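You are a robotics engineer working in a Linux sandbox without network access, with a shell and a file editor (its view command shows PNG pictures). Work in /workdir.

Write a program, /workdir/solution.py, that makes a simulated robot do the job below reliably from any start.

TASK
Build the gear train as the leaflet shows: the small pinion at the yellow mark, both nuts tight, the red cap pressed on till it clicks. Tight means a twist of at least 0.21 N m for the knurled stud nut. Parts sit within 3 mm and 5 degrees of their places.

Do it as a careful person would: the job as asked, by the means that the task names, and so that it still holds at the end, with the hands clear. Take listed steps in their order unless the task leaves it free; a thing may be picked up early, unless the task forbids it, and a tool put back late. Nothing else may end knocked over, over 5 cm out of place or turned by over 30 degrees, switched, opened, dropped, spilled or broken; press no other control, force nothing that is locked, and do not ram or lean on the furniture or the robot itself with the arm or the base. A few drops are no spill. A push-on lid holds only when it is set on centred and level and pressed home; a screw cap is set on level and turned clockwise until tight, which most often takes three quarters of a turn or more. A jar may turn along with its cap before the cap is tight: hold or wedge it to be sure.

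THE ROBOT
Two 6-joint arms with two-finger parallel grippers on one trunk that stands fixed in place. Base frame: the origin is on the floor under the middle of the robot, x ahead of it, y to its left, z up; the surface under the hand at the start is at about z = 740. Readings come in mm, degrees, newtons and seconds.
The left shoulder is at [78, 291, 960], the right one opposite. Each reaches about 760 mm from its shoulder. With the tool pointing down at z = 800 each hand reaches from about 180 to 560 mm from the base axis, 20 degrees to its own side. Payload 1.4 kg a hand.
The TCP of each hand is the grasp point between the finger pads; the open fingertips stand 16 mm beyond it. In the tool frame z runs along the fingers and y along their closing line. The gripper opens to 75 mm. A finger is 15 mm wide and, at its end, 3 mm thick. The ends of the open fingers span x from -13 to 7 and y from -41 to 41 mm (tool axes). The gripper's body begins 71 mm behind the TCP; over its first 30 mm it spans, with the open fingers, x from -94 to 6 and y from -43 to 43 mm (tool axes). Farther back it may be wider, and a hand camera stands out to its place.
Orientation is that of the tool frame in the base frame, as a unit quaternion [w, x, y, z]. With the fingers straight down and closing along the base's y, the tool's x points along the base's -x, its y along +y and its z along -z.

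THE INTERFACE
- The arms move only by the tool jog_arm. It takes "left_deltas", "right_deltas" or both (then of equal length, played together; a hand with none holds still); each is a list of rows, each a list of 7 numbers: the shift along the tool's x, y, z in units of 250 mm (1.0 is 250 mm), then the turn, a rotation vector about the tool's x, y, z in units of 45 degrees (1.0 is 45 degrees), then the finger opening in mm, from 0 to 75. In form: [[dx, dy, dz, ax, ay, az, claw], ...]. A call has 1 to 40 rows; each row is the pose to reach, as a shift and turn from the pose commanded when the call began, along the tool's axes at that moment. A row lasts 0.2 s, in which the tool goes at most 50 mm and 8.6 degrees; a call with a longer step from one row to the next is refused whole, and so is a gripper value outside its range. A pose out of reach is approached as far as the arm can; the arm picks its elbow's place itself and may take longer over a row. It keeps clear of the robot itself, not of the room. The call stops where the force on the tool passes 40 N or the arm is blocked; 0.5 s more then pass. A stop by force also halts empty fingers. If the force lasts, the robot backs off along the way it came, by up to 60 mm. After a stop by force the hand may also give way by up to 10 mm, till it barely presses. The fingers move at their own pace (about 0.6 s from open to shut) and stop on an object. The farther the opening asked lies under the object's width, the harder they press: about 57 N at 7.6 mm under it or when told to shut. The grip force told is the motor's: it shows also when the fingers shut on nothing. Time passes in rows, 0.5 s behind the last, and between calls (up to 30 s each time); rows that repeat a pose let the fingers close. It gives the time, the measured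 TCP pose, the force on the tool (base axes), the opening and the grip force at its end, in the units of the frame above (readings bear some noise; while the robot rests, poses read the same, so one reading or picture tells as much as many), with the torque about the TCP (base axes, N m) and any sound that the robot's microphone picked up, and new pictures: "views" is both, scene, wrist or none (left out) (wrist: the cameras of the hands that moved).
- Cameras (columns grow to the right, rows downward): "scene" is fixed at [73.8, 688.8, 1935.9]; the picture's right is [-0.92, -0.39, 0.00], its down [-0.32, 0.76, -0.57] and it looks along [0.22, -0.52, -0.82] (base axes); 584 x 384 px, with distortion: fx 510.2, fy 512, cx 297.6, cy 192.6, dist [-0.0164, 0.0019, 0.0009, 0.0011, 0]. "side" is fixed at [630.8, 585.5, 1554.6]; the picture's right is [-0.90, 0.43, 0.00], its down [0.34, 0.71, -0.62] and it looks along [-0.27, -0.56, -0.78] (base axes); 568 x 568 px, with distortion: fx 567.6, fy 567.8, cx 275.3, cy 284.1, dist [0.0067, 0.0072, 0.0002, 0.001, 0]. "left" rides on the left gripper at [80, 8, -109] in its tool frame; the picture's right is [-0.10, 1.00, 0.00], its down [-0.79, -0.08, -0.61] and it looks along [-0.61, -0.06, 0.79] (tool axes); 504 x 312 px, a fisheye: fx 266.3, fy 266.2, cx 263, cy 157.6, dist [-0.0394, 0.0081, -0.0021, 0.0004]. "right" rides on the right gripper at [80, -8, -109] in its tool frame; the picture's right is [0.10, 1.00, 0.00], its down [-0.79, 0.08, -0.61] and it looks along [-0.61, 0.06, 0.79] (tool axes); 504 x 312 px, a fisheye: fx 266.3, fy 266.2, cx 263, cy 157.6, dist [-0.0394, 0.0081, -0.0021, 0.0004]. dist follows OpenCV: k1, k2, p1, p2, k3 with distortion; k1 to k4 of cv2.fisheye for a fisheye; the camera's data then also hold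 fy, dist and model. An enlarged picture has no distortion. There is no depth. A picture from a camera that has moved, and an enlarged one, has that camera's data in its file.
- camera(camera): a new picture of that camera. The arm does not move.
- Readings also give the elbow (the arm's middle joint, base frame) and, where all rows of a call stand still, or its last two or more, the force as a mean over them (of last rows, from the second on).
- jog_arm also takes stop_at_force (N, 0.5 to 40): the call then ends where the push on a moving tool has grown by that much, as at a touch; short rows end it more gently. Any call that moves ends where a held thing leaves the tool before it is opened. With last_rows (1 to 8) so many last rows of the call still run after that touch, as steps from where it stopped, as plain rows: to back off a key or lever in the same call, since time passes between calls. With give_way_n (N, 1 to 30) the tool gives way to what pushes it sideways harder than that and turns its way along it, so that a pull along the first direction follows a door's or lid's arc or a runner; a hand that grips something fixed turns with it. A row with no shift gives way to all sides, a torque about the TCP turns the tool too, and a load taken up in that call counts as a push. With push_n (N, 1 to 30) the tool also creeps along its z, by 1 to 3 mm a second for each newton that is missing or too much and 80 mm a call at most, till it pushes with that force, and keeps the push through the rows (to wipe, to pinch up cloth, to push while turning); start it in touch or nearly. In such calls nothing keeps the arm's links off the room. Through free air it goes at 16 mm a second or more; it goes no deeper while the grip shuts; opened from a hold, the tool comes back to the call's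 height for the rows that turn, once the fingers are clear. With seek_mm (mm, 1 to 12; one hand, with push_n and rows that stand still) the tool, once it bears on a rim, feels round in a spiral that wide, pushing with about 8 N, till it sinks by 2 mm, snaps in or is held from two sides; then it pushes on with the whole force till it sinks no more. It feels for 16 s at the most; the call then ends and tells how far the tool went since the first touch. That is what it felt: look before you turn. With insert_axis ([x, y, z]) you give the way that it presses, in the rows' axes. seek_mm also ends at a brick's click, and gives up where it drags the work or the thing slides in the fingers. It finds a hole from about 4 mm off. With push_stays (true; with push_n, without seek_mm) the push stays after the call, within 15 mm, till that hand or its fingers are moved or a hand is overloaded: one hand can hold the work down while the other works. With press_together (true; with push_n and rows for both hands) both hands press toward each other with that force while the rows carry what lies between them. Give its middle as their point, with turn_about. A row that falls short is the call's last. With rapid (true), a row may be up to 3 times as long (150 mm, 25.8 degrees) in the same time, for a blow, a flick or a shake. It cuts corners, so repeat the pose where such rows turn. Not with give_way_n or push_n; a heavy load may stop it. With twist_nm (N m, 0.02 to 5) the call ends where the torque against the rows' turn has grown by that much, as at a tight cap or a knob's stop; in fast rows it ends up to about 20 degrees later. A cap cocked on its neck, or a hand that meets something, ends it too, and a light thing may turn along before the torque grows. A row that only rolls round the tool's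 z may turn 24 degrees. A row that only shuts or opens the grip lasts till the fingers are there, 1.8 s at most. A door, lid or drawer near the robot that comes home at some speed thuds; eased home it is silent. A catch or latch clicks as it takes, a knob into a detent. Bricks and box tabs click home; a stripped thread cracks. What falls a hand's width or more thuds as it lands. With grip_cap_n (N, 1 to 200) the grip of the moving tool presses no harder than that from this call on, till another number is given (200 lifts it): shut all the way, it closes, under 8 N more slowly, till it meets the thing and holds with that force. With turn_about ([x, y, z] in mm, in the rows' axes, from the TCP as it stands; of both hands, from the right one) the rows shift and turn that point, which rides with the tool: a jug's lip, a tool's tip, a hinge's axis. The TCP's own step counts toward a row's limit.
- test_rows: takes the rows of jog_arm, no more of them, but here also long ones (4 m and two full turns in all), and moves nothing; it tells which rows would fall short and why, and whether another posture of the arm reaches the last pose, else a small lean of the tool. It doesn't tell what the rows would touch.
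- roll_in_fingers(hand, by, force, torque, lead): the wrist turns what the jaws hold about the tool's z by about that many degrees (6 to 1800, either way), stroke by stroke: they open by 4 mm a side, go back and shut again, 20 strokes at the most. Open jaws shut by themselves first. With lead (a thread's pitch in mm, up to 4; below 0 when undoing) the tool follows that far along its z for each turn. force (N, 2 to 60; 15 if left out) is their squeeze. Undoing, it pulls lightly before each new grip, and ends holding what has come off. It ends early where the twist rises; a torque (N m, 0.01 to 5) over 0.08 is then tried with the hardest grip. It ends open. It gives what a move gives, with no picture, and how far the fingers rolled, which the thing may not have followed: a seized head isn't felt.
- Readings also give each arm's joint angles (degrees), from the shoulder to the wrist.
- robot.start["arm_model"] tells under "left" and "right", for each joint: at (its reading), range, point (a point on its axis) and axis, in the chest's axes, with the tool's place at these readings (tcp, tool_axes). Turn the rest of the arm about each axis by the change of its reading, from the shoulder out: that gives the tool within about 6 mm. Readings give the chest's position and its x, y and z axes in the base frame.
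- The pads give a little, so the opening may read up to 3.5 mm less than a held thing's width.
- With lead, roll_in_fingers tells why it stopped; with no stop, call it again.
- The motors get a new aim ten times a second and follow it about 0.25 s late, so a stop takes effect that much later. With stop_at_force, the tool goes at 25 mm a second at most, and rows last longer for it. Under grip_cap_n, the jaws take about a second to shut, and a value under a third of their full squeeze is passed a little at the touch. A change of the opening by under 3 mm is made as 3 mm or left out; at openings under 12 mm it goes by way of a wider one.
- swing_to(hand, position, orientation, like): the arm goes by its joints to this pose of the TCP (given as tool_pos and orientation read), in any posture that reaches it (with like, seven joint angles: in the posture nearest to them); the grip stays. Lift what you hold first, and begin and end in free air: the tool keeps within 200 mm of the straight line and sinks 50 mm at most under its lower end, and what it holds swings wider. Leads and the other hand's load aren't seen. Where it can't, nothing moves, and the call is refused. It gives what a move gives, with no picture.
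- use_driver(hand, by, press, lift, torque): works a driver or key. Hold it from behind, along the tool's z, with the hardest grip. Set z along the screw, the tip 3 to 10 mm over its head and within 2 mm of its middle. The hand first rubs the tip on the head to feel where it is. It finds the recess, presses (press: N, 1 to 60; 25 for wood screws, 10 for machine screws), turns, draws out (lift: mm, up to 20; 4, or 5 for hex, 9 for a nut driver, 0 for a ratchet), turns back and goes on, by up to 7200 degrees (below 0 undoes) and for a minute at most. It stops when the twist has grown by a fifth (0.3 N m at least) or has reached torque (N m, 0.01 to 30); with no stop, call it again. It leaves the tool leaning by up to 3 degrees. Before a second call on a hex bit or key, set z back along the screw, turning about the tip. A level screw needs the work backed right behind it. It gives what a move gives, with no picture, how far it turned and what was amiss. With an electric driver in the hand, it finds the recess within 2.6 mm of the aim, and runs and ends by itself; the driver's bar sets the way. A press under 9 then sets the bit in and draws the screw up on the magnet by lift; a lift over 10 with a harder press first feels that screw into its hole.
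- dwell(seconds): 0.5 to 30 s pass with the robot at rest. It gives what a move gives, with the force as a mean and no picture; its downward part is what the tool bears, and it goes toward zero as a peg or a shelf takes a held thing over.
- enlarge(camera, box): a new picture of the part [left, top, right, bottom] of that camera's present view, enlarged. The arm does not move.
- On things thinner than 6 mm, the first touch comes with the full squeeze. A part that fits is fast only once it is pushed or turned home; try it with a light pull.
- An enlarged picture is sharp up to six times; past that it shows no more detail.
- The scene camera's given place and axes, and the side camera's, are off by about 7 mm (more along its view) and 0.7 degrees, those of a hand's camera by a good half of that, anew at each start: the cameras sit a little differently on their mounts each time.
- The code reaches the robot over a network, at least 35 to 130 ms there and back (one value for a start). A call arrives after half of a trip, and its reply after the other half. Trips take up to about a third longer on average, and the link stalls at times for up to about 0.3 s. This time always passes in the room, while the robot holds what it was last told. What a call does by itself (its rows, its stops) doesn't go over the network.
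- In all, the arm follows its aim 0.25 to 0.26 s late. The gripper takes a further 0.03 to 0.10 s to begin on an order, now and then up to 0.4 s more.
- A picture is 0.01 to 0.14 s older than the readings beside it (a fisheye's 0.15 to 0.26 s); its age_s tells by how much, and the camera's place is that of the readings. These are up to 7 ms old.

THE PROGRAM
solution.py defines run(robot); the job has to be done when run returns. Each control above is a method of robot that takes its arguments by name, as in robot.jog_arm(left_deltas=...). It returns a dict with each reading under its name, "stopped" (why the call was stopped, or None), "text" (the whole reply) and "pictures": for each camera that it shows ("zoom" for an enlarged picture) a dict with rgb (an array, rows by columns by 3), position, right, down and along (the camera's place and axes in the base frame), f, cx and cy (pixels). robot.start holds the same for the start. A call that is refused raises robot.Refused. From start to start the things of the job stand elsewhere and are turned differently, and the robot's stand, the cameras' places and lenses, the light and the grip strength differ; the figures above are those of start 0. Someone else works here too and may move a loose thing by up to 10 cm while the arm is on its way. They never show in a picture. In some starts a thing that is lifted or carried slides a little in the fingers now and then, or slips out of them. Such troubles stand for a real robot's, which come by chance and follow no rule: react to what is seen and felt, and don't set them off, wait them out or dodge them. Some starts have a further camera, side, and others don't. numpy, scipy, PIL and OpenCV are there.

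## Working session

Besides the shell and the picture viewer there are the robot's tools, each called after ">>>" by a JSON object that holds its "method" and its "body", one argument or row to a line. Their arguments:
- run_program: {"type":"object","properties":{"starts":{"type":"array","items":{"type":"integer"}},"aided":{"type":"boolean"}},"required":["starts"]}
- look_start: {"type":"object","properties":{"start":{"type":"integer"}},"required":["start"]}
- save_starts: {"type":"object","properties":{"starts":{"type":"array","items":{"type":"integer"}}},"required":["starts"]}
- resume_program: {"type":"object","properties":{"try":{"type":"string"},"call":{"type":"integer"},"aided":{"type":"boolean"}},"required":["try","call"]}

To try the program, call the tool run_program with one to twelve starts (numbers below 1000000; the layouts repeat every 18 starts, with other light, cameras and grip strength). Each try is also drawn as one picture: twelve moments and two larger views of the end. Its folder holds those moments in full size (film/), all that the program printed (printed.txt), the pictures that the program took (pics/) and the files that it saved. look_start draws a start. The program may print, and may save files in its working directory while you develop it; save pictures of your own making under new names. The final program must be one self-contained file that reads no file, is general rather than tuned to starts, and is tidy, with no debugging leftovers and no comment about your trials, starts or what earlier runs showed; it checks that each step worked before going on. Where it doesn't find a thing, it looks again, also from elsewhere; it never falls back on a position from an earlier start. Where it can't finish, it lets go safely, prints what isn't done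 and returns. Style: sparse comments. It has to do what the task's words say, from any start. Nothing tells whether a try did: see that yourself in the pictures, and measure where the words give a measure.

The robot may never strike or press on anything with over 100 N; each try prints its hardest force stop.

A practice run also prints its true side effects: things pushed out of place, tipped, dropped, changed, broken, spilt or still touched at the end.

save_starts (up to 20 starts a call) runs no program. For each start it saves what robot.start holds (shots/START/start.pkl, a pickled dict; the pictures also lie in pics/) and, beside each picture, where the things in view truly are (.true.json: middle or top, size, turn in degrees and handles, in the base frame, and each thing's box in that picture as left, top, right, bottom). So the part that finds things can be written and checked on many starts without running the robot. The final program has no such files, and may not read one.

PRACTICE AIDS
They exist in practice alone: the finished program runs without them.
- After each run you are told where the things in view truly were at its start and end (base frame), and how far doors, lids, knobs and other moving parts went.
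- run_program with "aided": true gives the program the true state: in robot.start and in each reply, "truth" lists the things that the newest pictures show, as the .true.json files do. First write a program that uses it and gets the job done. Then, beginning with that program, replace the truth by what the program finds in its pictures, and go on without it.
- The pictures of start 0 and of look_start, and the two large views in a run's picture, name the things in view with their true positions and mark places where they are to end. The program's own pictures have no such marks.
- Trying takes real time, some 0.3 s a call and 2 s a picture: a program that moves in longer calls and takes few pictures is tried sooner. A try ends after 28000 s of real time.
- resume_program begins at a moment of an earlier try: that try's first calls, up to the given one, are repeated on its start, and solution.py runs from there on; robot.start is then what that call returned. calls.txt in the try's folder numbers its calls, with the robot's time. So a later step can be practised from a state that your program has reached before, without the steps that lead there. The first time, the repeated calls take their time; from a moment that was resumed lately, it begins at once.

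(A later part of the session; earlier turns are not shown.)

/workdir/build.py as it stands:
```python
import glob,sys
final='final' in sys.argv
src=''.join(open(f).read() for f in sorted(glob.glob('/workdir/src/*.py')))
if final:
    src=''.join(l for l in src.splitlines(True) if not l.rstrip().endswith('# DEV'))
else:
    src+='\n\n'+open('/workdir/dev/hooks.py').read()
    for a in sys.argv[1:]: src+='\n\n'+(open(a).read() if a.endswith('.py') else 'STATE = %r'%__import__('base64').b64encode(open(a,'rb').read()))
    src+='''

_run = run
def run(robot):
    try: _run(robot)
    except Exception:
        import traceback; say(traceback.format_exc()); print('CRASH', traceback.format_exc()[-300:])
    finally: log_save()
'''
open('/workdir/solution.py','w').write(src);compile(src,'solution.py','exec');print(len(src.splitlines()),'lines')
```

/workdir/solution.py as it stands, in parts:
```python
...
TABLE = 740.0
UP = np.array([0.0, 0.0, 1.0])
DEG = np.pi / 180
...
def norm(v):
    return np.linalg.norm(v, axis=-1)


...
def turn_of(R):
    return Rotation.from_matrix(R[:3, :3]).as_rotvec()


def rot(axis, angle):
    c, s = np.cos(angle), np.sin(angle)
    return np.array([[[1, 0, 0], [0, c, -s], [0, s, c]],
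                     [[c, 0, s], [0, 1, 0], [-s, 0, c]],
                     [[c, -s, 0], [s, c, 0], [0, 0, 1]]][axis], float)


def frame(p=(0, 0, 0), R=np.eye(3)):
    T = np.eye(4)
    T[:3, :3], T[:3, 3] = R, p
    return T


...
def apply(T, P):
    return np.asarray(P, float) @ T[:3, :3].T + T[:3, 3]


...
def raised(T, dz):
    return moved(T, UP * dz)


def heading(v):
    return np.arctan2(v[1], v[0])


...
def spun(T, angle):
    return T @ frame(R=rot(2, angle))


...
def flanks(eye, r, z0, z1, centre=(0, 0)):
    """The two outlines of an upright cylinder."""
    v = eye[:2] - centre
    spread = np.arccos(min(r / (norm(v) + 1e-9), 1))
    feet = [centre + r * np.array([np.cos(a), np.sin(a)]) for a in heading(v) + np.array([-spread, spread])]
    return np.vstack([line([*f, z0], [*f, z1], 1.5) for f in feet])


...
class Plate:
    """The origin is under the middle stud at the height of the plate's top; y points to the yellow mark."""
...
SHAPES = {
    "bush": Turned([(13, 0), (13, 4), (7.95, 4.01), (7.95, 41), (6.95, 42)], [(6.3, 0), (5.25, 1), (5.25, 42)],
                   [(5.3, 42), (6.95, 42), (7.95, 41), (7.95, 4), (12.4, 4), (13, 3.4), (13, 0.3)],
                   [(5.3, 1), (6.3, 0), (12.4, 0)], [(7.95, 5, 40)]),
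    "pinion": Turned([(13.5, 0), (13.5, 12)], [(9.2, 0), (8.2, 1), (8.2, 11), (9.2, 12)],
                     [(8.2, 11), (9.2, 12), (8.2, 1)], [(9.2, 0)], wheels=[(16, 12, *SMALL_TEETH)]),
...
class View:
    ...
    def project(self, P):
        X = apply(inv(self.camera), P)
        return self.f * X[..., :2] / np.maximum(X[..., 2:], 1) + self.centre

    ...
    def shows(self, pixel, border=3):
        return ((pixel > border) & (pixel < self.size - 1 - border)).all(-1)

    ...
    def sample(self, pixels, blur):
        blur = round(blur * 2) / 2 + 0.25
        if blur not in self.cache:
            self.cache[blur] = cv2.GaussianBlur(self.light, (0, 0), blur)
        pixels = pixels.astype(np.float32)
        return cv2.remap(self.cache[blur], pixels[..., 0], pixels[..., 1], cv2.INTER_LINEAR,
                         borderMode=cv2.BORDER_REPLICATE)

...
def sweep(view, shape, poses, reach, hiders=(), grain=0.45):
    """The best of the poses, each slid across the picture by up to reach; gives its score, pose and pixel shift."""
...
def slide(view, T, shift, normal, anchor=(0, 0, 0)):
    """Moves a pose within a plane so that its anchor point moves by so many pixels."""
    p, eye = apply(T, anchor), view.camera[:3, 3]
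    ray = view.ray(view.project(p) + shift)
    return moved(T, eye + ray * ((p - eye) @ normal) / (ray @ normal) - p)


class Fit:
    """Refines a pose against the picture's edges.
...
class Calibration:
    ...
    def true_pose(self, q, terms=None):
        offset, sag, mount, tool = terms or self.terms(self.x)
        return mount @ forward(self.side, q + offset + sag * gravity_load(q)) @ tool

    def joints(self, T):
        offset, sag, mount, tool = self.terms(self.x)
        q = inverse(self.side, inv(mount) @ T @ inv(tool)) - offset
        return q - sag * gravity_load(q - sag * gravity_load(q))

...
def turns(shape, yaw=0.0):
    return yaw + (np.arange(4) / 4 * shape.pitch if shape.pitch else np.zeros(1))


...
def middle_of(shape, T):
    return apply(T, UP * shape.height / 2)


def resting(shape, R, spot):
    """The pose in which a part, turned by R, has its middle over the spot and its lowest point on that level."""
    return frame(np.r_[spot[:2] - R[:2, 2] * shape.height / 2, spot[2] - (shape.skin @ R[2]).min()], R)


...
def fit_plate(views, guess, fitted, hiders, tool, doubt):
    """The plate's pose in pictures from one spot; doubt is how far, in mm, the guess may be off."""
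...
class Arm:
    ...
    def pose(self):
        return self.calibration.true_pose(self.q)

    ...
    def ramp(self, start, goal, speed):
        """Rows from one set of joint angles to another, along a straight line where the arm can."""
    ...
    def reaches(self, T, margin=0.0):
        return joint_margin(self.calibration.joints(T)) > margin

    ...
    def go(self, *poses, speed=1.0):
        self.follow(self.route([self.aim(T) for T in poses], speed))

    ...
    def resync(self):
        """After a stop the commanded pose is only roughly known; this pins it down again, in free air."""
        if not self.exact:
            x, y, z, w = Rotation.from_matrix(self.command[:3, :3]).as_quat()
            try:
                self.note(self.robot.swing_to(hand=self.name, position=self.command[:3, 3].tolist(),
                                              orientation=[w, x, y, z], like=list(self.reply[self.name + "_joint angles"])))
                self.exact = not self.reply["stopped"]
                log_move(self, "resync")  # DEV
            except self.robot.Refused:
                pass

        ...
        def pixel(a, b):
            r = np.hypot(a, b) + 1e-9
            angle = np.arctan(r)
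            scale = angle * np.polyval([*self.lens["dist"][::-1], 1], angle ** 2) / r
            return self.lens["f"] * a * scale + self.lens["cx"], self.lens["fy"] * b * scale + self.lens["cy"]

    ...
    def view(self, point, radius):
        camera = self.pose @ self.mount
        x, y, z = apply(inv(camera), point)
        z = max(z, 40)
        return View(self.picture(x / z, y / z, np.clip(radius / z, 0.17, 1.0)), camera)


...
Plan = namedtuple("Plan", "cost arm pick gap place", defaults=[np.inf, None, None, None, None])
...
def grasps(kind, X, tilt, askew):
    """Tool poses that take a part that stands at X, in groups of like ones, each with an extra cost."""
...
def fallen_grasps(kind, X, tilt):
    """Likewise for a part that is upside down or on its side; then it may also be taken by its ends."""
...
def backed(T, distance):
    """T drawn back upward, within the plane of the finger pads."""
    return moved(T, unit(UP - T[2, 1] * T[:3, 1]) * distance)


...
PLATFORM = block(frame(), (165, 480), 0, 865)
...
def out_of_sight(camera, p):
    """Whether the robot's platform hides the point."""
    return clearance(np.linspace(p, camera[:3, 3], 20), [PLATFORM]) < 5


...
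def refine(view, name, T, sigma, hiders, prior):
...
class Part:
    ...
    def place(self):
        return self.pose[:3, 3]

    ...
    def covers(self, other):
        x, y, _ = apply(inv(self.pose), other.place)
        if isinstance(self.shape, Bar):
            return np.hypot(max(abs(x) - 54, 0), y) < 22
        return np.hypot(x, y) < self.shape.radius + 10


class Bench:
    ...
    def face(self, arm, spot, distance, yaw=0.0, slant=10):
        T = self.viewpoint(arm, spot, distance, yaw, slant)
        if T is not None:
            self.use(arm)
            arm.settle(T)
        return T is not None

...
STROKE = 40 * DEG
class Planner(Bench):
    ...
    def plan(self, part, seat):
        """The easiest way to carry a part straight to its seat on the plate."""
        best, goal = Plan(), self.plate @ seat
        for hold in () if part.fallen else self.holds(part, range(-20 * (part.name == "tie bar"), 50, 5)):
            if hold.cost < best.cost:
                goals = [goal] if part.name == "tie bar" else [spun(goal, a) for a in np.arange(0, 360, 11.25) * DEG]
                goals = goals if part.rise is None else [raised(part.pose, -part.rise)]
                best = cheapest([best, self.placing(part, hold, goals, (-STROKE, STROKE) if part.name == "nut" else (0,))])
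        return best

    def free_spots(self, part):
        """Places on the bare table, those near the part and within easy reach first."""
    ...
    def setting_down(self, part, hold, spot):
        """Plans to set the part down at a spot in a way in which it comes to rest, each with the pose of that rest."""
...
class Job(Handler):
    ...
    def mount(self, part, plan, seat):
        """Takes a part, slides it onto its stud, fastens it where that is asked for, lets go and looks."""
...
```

```bash
cd /workdir; python build.py final; cp solution.py /tmp/before.py; awk 'length>120 && !/# DEV/ {print FILENAME":"FNR": "$0}' src/*.py
```

```text
1962 lines
src/b_shapes.py:55:         return np.vstack([self.fixed] + [self.under] * int(eye[2] < 0.5 * norm(eye[:2])) + [flanks(eye, *w) for w in self.walls])
src/b_shapes.py:137:             near = (P[..., 2] < part.place[2] + part.shape.height) & (np.abs(P[..., 1] - part.place[1]) < part.shape.radius)
src/b_shapes.py:184:                          [(9.2, 0), (8.2, 1), (8.2, 23), (9.2, 24)], [(8.2, 23), (9.2, 24), (14.35, 24), (15, 23.35), (15, 12)],
src/b_shapes.py:187:     "nut": Turned([(10, 0), (10, 6.4), (13.95, 6.9), (13.95, 17), (12.7, 18)], [(6.33, 0), (5.3, 1), (5.3, 17), (6.33, 18)],
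src/c_vision.py:24:         return np.concatenate([(pixel - self.centre) / self.f, np.ones_like(pixel[..., :1])], -1) @ self.camera[:3, :3].T
src/e_find.py:22:         score = np.maximum(score, sum(cv2.filter2D(m, -1, band * f(angle) / band.sum()) for m, f in ((a, np.cos), (b, np.sin))))
src/e_find.py:40:     own, rest = (np.median(np.log(view.sample(view.project(apply(T, P))[None], 0.7)[0]) @ [[0, 1, 0], [1, -1, -1], [0, 0, 1]], 0)
src/e_find.py:54:                 poses = [frame(c, rot(2, heading(m - p) + a * DEG)) for m in mates for c in (p, m) for a in (-1.5, 0, 1.5)]
src/e_find.py:76:     colour = np.log(cv2.GaussianBlur(view.light, (0, 0), 1.5) - 12) @ np.float32([[1.3, 0, 0], [-1.3, -1, 0.22], [0, 1, 0]])
src/e_find.py:77:     top, body = (apply(plate, list(product(*np.outer(np.subtract(Plate.half, 9 * k), [-1, 1]), (0, -22 * (1 - k))))) for k in (1, 0))
src/e_find.py:154:     return [Fit([view], shape, V, [0.3, 0.3, 6, 10, 10, 1], [2, 1.2, 0.8, 0.5, 0.5], hiders, frame(middle_of(shape, V))).pose]
src/e_find.py:162:     poses = [spun(guess @ frame(middle, turn(np.radians(tip))) @ frame(-middle), a) for tip in tips for a in turns(shape)]
src/e_find.py:233:                 score = score + (np.clip(inner - outer, -0.7, 0.7) * view.shows(pixels[0]) * view.shows(pixels[1])).mean(1)
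src/e_find.py:243:     fit = Fit([view], fingers, slide(view, T, shift, mount[:3, 2]), [0.4] * 3 + [5] * 3, [2, 1, 0.5, 0.3], (), mount, frame())
src/f_arm.py:128:         return stops[:1] + [self.calibration.true_pose(q) for a, b in zip(joints, joints[1:]) for q in self.ramp(a, b, 0.35)]
src/f_arm.py:181:                                               orientation=[w, x, y, z], like=list(self.reply[self.name + "_joint angles"])))
src/g_plan.py:65:         points += [(a, s * (opening / 2 + t), z) for a in np.linspace(7, x, 2 if z > 0 else 4) for t in (0, thick) for s in (-1, 1)]
src/g_plan.py:91:     return [block(T @ frame([100 + d / 2, 0, 0]), (100 - d / 2, half_width), 8, TABLE + 2 * d + 25) for d in range(0, 135, 12)]
src/g_plan.py:125:     near_body = T[0, 3] < 300 and min(clearance(apply(backed(forward(arm.side, q), h), skin), [PLATFORM]) for h in (0, 40)) < 9
src/h_bench.py:41:     score, T, shift = sweep(view, shape, [spun(raised(guess, dz), a) for a in spins for dz in (-3, 0, 3)], reach, hiders)
src/h_bench.py:50:     return score, refine(view, name, slide(view, T, shift, UP, UP * SHAPES[name].height * 0.7), [1.5, 1.5, 0.7, 0.7, 6], hiders, T)
src/h_bench.py:100:             blocks += [block(self.plate @ frame([0, 52 * k, 0]), (0, 0), 5, Plate.level + top) for k, top in Plate.studs.items()]
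src/h_bench.py:162:         fit = max((fit_plate([view], T, self.fitted, [arm.fingers], arm.pose, 18) for T in guesses), key=lambda f: f.support)
src/h_bench.py:260:         rivals = [(p.shape, p.pose) for p in self.loose if not p.lost] + [(p.shape, self.plate @ p.pose) for p in self.fitted]
src/h_bench.py:261:         taken = any(norm(middle_of(s, V) - middle_of(shape, T)) < 9 or s.inside(apply(inv(V), core)).mean() > 0.25 for s, V in rivals)
src/h_bench.py:268:         standing = [f for f in self.spot_parts(arm, view, [part.name]) if not any(p.covers(f) for p in self.loose if not p.lost)]
src/h_bench.py:287:         grid = [np.array([x, y, TABLE]) for x in np.linspace(260, self.plate[0, 3] + 190, 3) for y in range(-500, 501, 200)]
src/i_planner.py:34:             for extra, poses in fallen_grasps(kind, X, tilt * DEG) if part.fallen else grasps(kind, X, tilt * DEG, askew):
src/i_planner.py:57:                 best = cheapest([best, self.placing(part, hold, goals, (-STROKE, STROKE) if part.name == "nut" else (0,))])
src/i_planner.py:81:                 options.append((plan._replace(cost=plan.cost + (off / (9 * DEG)) ** 2), resting(part.shape, rest, spot)))
src/i_planner.py:116:         near = [p for p in self.loose if p is not part and not p.lost and norm(p.middle - part.middle) < p.shape.radius + 70]
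src/j_hands.py:45:         if not (out_of_sight(backed(plan.pick, rise) @ arm.mount, part.place) and self.face(arm, part.place, 200, slant=0)):
src/j_hands.py:51:         if norm(part.place - before[:3, 3]) > 12 or norm(turn_of(change)) > 15 * DEG or before[:3, 2] @ part.pose[:3, 2] < 0:
src/j_hands.py:97:         arm.go(next((V for h in range(rise, 0, -5) for V in [backed(here, h)] if arm.reaches(V, -DEG)), here), speed=0.5)
src/j_hands.py:118:             fit = Fit([view], shape, T, sigma, [2, 1.2, 0.8, 0.5, 0.4], hiders, frame(apply(T, UP * shape.height / 2), axes))
src/k_job.py:29:             for start, allowed in ((angle, 2.5), (STROKE - 15 * DEG, 3), (STROKE - 15 * DEG, 4), (STROKE - 15 * DEG, 6)):
src/k_job.py:72:         ledges = {"bush": [top], "tie bar": [top], "double gear": [42 - z, 16 - z], "nut": [], "cap": []}.get(part.name, [42 - z])
src/k_job.py:115:                 options = [o for spot in self.free_spots(part)[:12] for o in self.setting_down(part, Plan(0, arm, arm.pose), spot)]
```

```bash
cd /workdir; cat > /tmp/wrap.py <<'E'
def sub(f, *pairs):
    p='/workdir/src/'+f+'.py'; s=open(p).read()
    for old,new in zip(pairs[::2],pairs[1::2]):
        assert s.count(old)==1,(f,old,s.count(old))
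        s=s.replace(old,new)
    open(p,'w').write(s)

sub('b_shapes',
'''        return np.vstack([self.fixed] + [self.under] * int(eye[2] < 0.5 * norm(eye[:2])) + [flanks(eye, *w) for w in self.walls])
''','''        under = [self.under] if eye[2] < 0.5 * norm(eye[:2]) else []
        return np.vstack([self.fixed] + under + [flanks(eye, *w) for w in self.walls])
''',
'''            near = (P[..., 2] < part.place[2] + part.shape.height) & (np.abs(P[..., 1] - part.place[1]) < part.shape.radius)
''','''            near = ((P[..., 2] < part.place[2] + part.shape.height)
                    & (np.abs(P[..., 1] - part.place[1]) < part.shape.radius))
''',
'''[(9.2, 0), (8.2, 1), (8.2, 23), (9.2, 24)], [(8.2, 23), (9.2, 24), (14.35, 24), (15, 23.35), (15, 12)],
''','''[(9.2, 0), (8.2, 1), (8.2, 23), (9.2, 24)],
                         [(8.2, 23), (9.2, 24), (14.35, 24), (15, 23.35), (15, 12)],
''',
'''(13.95, 17), (12.7, 18)], [(6.33, 0), (5.3, 1), (5.3, 17), (6.33, 18)],
''','''(13.95, 17), (12.7, 18)],
                  [(6.33, 0), (5.3, 1), (5.3, 17), (6.33, 18)],
''')
sub('c_vision',
'''        return np.concatenate([(pixel - self.centre) / self.f, np.ones_like(pixel[..., :1])], -1) @ self.camera[:3, :3].T
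''','''        ray = np.concatenate([(pixel - self.centre) / self.f, np.ones_like(pixel[..., :1])], -1)
        return ray @ self.camera[:3, :3].T
''')
sub('e_find',
'''        score = np.maximum(score, sum(cv2.filter2D(m, -1, band * f(angle) / band.sum()) for m, f in ((a, np.cos), (b, np.sin))))
''','''        match = sum(cv2.filter2D(m, -1, band * f(angle) / band.sum()) for m, f in ((a, np.cos), (b, np.sin)))
        score = np.maximum(score, match)
''',
'''    own, rest = (np.median(np.log(view.sample(view.project(apply(T, P))[None], 0.7)[0]) @ [[0, 1, 0], [1, -1, -1], [0, 0, 1]], 0)
                 for P in (top, around))
''','''    colours = (np.log(view.sample(view.project(apply(T, P))[None], 0.7)[0]) for P in (top, around))
    own, rest = (np.median(c @ [[0, 1, 0], [1, -1, -1], [0, 0, 1]], 0) for c in colours)
''',
'''rot(2, heading(m - p) + a * DEG)) for m in mates for c in (p, m) for a in (-1.5, 0, 1.5)]
''','''rot(2, heading(m - p) + a * DEG))
                         for m in mates for c in (p, m) for a in (-1.5, 0, 1.5)]
''',
'''    colour = np.log(cv2.GaussianBlur(view.light, (0, 0), 1.5) - 12) @ np.float32([[1.3, 0, 0], [-1.3, -1, 0.22], [0, 1, 0]])
    top, body = (apply(plate, list(product(*np.outer(np.subtract(Plate.half, 9 * k), [-1, 1]), (0, -22 * (1 - k))))) for k in (1, 0))
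''','''    colour = np.log(cv2.GaussianBlur(view.light, (0, 0), 1.5) - 12)
    colour = colour @ np.float32([[1.3, 0, 0], [-1.3, -1, 0.22], [0, 1, 0]])
    x, y = Plate.half
    top = apply(plate, list(product((9 - x, x - 9), (9 - y, y - 9), (0,))))
    body = apply(plate, list(product((-x, x), (-y, y), (0, TABLE - Plate.level))))
''',
'''    return [Fit([view], shape, V, [0.3, 0.3, 6, 10, 10, 1], [2, 1.2, 0.8, 0.5, 0.5], hiders, frame(middle_of(shape, V))).pose]
''','''    pivot = frame(middle_of(shape, V))
    return [Fit([view], shape, V, [0.3, 0.3, 6, 10, 10, 1], [2, 1.2, 0.8, 0.5, 0.5], hiders, pivot).pose]
''',
'''@ frame(-middle), a) for tip in tips for a in turns(shape)]
''','''@ frame(-middle), a)
             for tip in tips for a in turns(shape)]
''',
'''                score = score + (np.clip(inner - outer, -0.7, 0.7) * view.shows(pixels[0]) * view.shows(pixels[1])).mean(1)
''','''                shown = view.shows(pixels[0]) & view.shows(pixels[1])
                score = score + (np.clip(inner - outer, -0.7, 0.7) * shown).mean(1)
''',
'''    fit = Fit([view], fingers, slide(view, T, shift, mount[:3, 2]), [0.4] * 3 + [5] * 3, [2, 1, 0.5, 0.3], (), mount, frame())
''','''    T = slide(view, T, shift, mount[:3, 2])
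    fit = Fit([view], fingers, T, [0.4] * 3 + [5] * 3, [2, 1, 0.5, 0.3], (), mount, frame())
''')
sub('f_arm',
'''        return stops[:1] + [self.calibration.true_pose(q) for a, b in zip(joints, joints[1:]) for q in self.ramp(a, b, 0.35)]
''','''        path = [q for a, b in zip(joints, joints[1:]) for q in self.ramp(a, b, 0.35)]
        return stops[:1] + [self.calibration.true_pose(q) for q in path]
''',
'''as_quat()
            try:
''','''as_quat()
            posture = list(self.reply[self.name + "_joint angles"])
            try:
''',
'''like=list(self.reply[self.name + "_joint angles"])))
''','''like=posture))
''')
sub('g_plan',
'''        points += [(a, s * (opening / 2 + t), z) for a in''','''        points += [(a, s * (opening / 2 + t), z)
                   for a in''',
'''8, TABLE + 2 * d + 25) for d in range(0, 135, 12)]
''','''8, TABLE + 2 * d + 25)
            for d in range(0, 135, 12)]
''',
'''skin), [PLATFORM]) for h in (0, 40)) < 9
''','''skin), [PLATFORM])
                                      for h in (0, 40)) < 9
''')
sub('h_bench',
'''    score, T, shift = sweep(view, shape, [spun(raised(guess, dz), a) for a in spins for dz in (-3, 0, 3)], reach, hiders)
''','''    poses = [spun(raised(guess, dz), a) for a in spins for dz in (-3, 0, 3)]
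    score, T, shift = sweep(view, shape, poses, reach, hiders)
''',
'''    return score, refine(view, name, slide(view, T, shift, UP, UP * SHAPES[name].height * 0.7), [1.5, 1.5, 0.7, 0.7, 6], hiders, T)
''','''    start = slide(view, T, shift, UP, UP * SHAPES[name].height * 0.7)
    return score, refine(view, name, start, [1.5, 1.5, 0.7, 0.7, 6], hiders, T)
''',
'''Plate.level + top) for k, top in Plate.studs.items()]
''','''Plate.level + top)
                       for k, top in Plate.studs.items()]
''',
'''        fit = max((fit_plate([view], T, self.fitted, [arm.fingers], arm.pose, 18) for T in guesses), key=lambda f: f.support)
''','''        fits = (fit_plate([view], T, self.fitted, [arm.fingers], arm.pose, 18) for T in guesses)
        fit = max(fits, key=lambda f: f.support)
''',
'''if not p.lost] + [(p.shape, self.plate @ p.pose) for p in self.fitted]
''','''if not p.lost]
        rivals += [(p.shape, self.plate @ p.pose) for p in self.fitted]
''',
'''.mean() > 0.25 for s, V in rivals)
''','''.mean() > 0.25
                    for s, V in rivals)
''',
'''[part.name]) if not any(p.covers(f) for p in self.loose if not p.lost)]
''','''[part.name])
                    if not any(p.covers(f) for p in self.loose if not p.lost)]
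''',
'''self.plate[0, 3] + 190, 3) for y in range(-500, 501, 200)]
''','''self.plate[0, 3] + 190, 3)
                for y in range(-500, 501, 200)]
''')
sub('i_planner',
'''            for extra, poses in fallen_grasps(kind, X, tilt * DEG) if part.fallen else grasps(kind, X, tilt * DEG, askew):
''','''            groups = fallen_grasps(kind, X, tilt * DEG) if part.fallen else grasps(kind, X, tilt * DEG, askew)
            for extra, poses in groups:
''',
'''        best, goal = Plan(), self.plate @ seat
''','''        best, goal = Plan(), self.plate @ seat
        spins = (-STROKE, STROKE) if part.name == "nut" else (0,)
''',
'''goals, (-STROKE, STROKE) if part.name == "nut" else (0,))])
''','''goals, spins)])
''',
'''                options.append((plan._replace(cost=plan.cost + (off / (9 * DEG)) ** 2), resting(part.shape, rest, spot)))
''','''                plan = plan._replace(cost=plan.cost + (off / (9 * DEG)) ** 2)
                options.append((plan, resting(part.shape, rest, spot)))
''',
'''        near = [p for p in self.loose if p is not part and''','''        near = [p for p in self.loose
                if p is not part and''')
sub('j_hands',
'''        if not (out_of_sight(backed(plan.pick, rise) @ arm.mount, part.place) and self.face(arm, part.place, 200, slant=0)):
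''','''        blind = out_of_sight(backed(plan.pick, rise) @ arm.mount, part.place)
        if not (blind and self.face(arm, part.place, 200, slant=0)):
''',
'''        if norm(part.place - before[:3, 3]) > 12 or norm(turn_of(change)) > 15 * DEG or before[:3, 2] @ part.pose[:3, 2] < 0:
''','''        flipped = before[:3, 2] @ part.pose[:3, 2] < 0
        if flipped or norm(part.place - before[:3, 3]) > 12 or norm(turn_of(change)) > 15 * DEG:
''',
'''        arm.go(next((V for h in range(rise, 0, -5) for V in [backed(here, h)] if arm.reaches(V, -DEG)), here), speed=0.5)
''','''        retreats = (backed(here, h) for h in range(rise, 0, -5))
        arm.go(next((V for V in retreats if arm.reaches(V, -DEG)), here), speed=0.5)
''',
'''            fit = Fit([view], shape, T, sigma, [2, 1.2, 0.8, 0.5, 0.4], hiders, frame(apply(T, UP * shape.height / 2), axes))
''','''            fit = Fit([view], shape, T, sigma, [2, 1.2, 0.8, 0.5, 0.4], hiders, frame(middle_of(shape, T), axes))
''')
sub('k_job',
'''            for start, allowed in ((angle, 2.5), (STROKE - 15 * DEG, 3), (STROKE - 15 * DEG, 4), (STROKE - 15 * DEG, 6)):
''','''            for start, allowed in zip([angle] + [STROKE - 15 * DEG] * 3, (2.5, 3, 4, 6)):
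''',
'''"double gear": [42 - z, 16 - z], "nut": [], "cap": []}.get(part.name, [42 - z])
''','''"double gear": [42 - z, 16 - z],
                  "nut": [], "cap": []}.get(part.name, [42 - z])
''',
'''                options = [o for spot in self.free_spots(part)[:12] for o in self.setting_down(part, Plan(0, arm, arm.pose), spot)]
''','''                hold = Plan(0, arm, arm.pose)
                options = [o for spot in self.free_spots(part)[:12] for o in self.setting_down(part, hold, spot)]
''')
E
python /tmp/wrap.py && python build.py final && awk 'length>120' solution.py; python -m pyflakes solution.py 2>&1 | head; grep -n "DEV\|say(\|log_\|checkpoint\|open(\|import" solution.py; diff <(python -c "import ast;print(ast.unparse(ast.parse(open('/tmp/before.py').read())))") <(python -c "import ast;print(ast.unparse(ast.parse(open('solution.py').read())))") | cut -c1-200
```

```text
1998 lines
python3.13: No module named pyflakes
2:import re
3:from collections import namedtuple
4:from copy import copy
5:from itertools import product
7:import cv2
8:import numpy as np
9:from scipy.spatial.transform import Rotation
146c146,147
<         return np.vstack([self.fixed] + [self.under] * int(eye[2] < 0.5 * norm(eye[:2])) + [flanks(eye, *w) for w in self.walls])
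---
>         under = [self.under] if eye[2] < 0.5 * norm(eye[:2]) else []
>         return np.vstack([self.fixed] + under + [flanks(eye, *w) for w in self.walls])
274c275,276
<         return np.concatenate([(pixel - self.centre) / self.f, np.ones_like(pixel[..., :1])], -1) @ self.camera[:3, :3].T
---
>         ray = np.concatenate([(pixel - self.centre) / self.f, np.ones_like(pixel[..., :1])], -1)
>         return ray @ self.camera[:3, :3].T
500c502,503
<         score = np.maximum(score, sum((cv2.filter2D(m, -1, band * f(angle) / band.sum()) for m, f in ((a, np.cos), (b, np.sin)))))
---
>         match = sum((cv2.filter2D(m, -1, band * f(angle) / band.sum()) for m, f in ((a, np.cos), (b, np.sin))))
>         score = np.maximum(score, match)
516c519,520
<     own, rest = (np.median(np.log(view.sample(view.project(apply(T, P))[None], 0.7)[0]) @ [[0, 1, 0], [1, -1, -1], [0, 0, 1]], 0) for P in (top, around))
---
>     colours = (np.log(view.sample(view.project(apply(T, P))[None], 0.7)[0]) for P in (top, around))
>     own, rest = (np.median(c @ [[0, 1, 0], [1, -1, -1], [0, 0, 1]], 0) for c in colours)
548,549c552,556
<     colour = np.log(cv2.GaussianBlur(view.light, (0, 0), 1.5) - 12) @ np.float32([[1.3, 0, 0], [-1.3, -1, 0.22], [0, 1, 0]])
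<     top, body = (apply(plate, list(product(*np.outer(np.subtract(Plate.half, 9 * k), [-1, 1]), (0, -22 * (1 - k))))) for k in (1, 0))
---
>     colour = np.log(cv2.GaussianBlur(view.light, (0, 0), 1.5) - 12)
>     colour = colour @ np.float32([[1.3, 0, 0], [-1.3, -1, 0.22], [0, 1, 0]])
>     x, y = Plate.half
>     top = apply(plate, list(product((9 - x, x - 9), (9 - y, y - 9), (0,))))
>     body = apply(plate, list(product((-x, x), (-y, y), (0, TABLE - Plate.level))))
616c623,624
<     return [Fit([view], shape, V, [0.3, 0.3, 6, 10, 10, 1], [2, 1.2, 0.8, 0.5, 0.5], hiders, frame(middle_of(shape, V))).pose]
---
>     pivot = frame(middle_of(shape, V))
>     return [Fit([view], shape, V, [0.3, 0.3, 6, 10, 10, 1], [2, 1.2, 0.8, 0.5, 0.5], hiders, pivot).pose]
689c697,698
<                 score = score + (np.clip(inner - outer, -0.7, 0.7) * view.shows(pixels[0]) * view.shows(pixels[1])).mean(1)
---
>                 shown = view.shows(pixels[0]) & view.shows(pixels[1])
>                 score = score + (np.clip(inner - outer, -0.7, 0.7) * shown).mean(1)
698c707,708
<     fit = Fit([view], fingers, slide(view, T, shift, mount[:3, 2]), [0.4] * 3 + [5] * 3, [2, 1, 0.5, 0.3], (), mount, frame())
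---
>     T = slide(view, T, shift, mount[:3, 2])
>     fit = Fit([view], fingers, T, [0.4] * 3 + [5] * 3, [2, 1, 0.5, 0.3], (), mount, frame())
817c827,828
<         return stops[:1] + [self.calibration.true_pose(q) for a, b in zip(joints, joints[1:]) for q in self.ramp(a, b, 0.35)]
---
>         path = [q for a, b in zip(joints, joints[1:]) for q in self.ramp(a, b, 0.35)]
>         return stops[:1] + [self.calibration.true_pose(q) for q in path]
867a879
>             posture = list(self.reply[self.name + '_joint angles'])
869c881
<                 self.note(self.robot.swing_to(hand=self.name, position=self.command[:3, 3].tolist(), orientation=[w, x, y, z], like=list(self.reply[self.name + '_joint angles'])))
---
>                 self.note(self.robot.swing_to(hand=self.name, position=self.command[:3, 3].tolist(), orientation=[w, x, y, z], like=posture))
1034c1046,1047
<     score, T, shift = sweep(view, shape, [spun(raised(guess, dz), a) for a in spins for dz in (-3, 0, 3)], reach, hiders)
---
>     poses = [spun(raised(guess, dz), a) for a in spins for dz in (-3, 0, 3)]
>     score, T, shift = sweep(view, shape, poses, reach, hiders)
1042c1055,1056
<     return (score, refine(view, name, slide(view, T, shift, UP, UP * SHAPES[name].height * 0.7), [1.5, 1.5, 0.7, 0.7, 6], hiders, T))
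---
>     start = slide(view, T, shift, UP, UP * SHAPES[name].height * 0.7)
>     return (score, refine(view, name, start, [1.5, 1.5, 0.7, 0.7, 6], hiders, T))
1150c1164,1165
<         fit = max((fit_plate([view], T, self.fitted, [arm.fingers], arm.pose, 18) for T in guesses), key=lambda f: f.support)
---
>         fits = (fit_plate([view], T, self.fitted, [arm.fingers], arm.pose, 18) for T in guesses)
>         fit = max(fits, key=lambda f: f.support)
1242c1257,1258
<         rivals = [(p.shape, p.pose) for p in self.loose if not p.lost] + [(p.shape, self.plate @ p.pose) for p in self.fitted]
---
>         rivals = [(p.shape, p.pose) for p in self.loose if not p.lost]
>         rivals += [(p.shape, self.plate @ p.pose) for p in self.fitted]
1305c1321,1322
<             for extra, poses in fallen_grasps(kind, X, tilt * DEG) if part.fallen else grasps(kind, X, tilt * DEG, askew):
---
>             groups = fallen_grasps(kind, X, tilt * DEG) if part.fallen else grasps(kind, X, tilt * DEG, askew)
>             for extra, poses in groups:
1321a1339
>         spins = (-STROKE, STROKE) if part.name == 'nut' else (0,)
1326c1344
<                 best = cheapest([best, self.placing(part, hold, goals, (-STROKE, STROKE) if part.name == 'nut' else (0,))])
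---
>                 best = cheapest([best, self.placing(part, hold, goals, spins)])
1347c1365,1366
<                 options.append((plan._replace(cost=plan.cost + (off / (9 * DEG)) ** 2), resting(part.shape, rest, spot)))
---
>                 plan = plan._replace(cost=plan.cost + (off / (9 * DEG)) ** 2)
>                 options.append((plan, resting(part.shape, rest, spot)))
1419c1438,1439
<         if not (out_of_sight(backed(plan.pick, rise) @ arm.mount, part.place) and self.face(arm, part.place, 200, slant=0)):
---
>         blind = out_of_sight(backed(plan.pick, rise) @ arm.mount, part.place)
>         if not (blind and self.face(arm, part.place, 200, slant=0)):
1425c1445,1446
<         if norm(part.place - before[:3, 3]) > 12 or norm(turn_of(change)) > 15 * DEG or before[:3, 2] @ part.pose[:3, 2] < 0:
---
>         flipped = before[:3, 2] @ part.pose[:3, 2] < 0
>         if flipped or norm(part.place - before[:3, 3]) > 12 or norm(turn_of(change)) > 15 * DEG:
1469c1490,1491
<         arm.go(next((V for h in range(rise, 0, -5) for V in [backed(here, h)] if arm.reaches(V, -DEG)), here), speed=0.5)
---
>         retreats = (backed(here, h) for h in range(rise, 0, -5))
>         arm.go(next((V for V in retreats if arm.reaches(V, -DEG)), here), speed=0.5)
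1490c1512
<             fit = Fit([view], shape, T, sigma, [2, 1.2, 0.8, 0.5, 0.4], hiders, frame(apply(T, UP * shape.height / 2), axes))
---
>             fit = Fit([view], shape, T, sigma, [2, 1.2, 0.8, 0.5, 0.4], hiders, frame(middle_of(shape, T), axes))
1584c1606
<             for start, allowed in ((angle, 2.5), (STROKE - 15 * DEG, 3), (STROKE - 15 * DEG, 4), (STROKE - 15 * DEG, 6)):
---
>             for start, allowed in zip([angle] + [STROKE - 15 * DEG] * 3, (2.5, 3, 4, 6)):
1666c1688,1689
<                 options = [o for spot in self.free_spots(part)[:12] for o in self.setting_down(part, Plan(0, arm, arm.pose), spot)]
---
>                 hold = Plan(0, arm, arm.pose)
>                 options = [o for spot in self.free_spots(part)[:12] for o in self.setting_down(part, hold, spot)]
```

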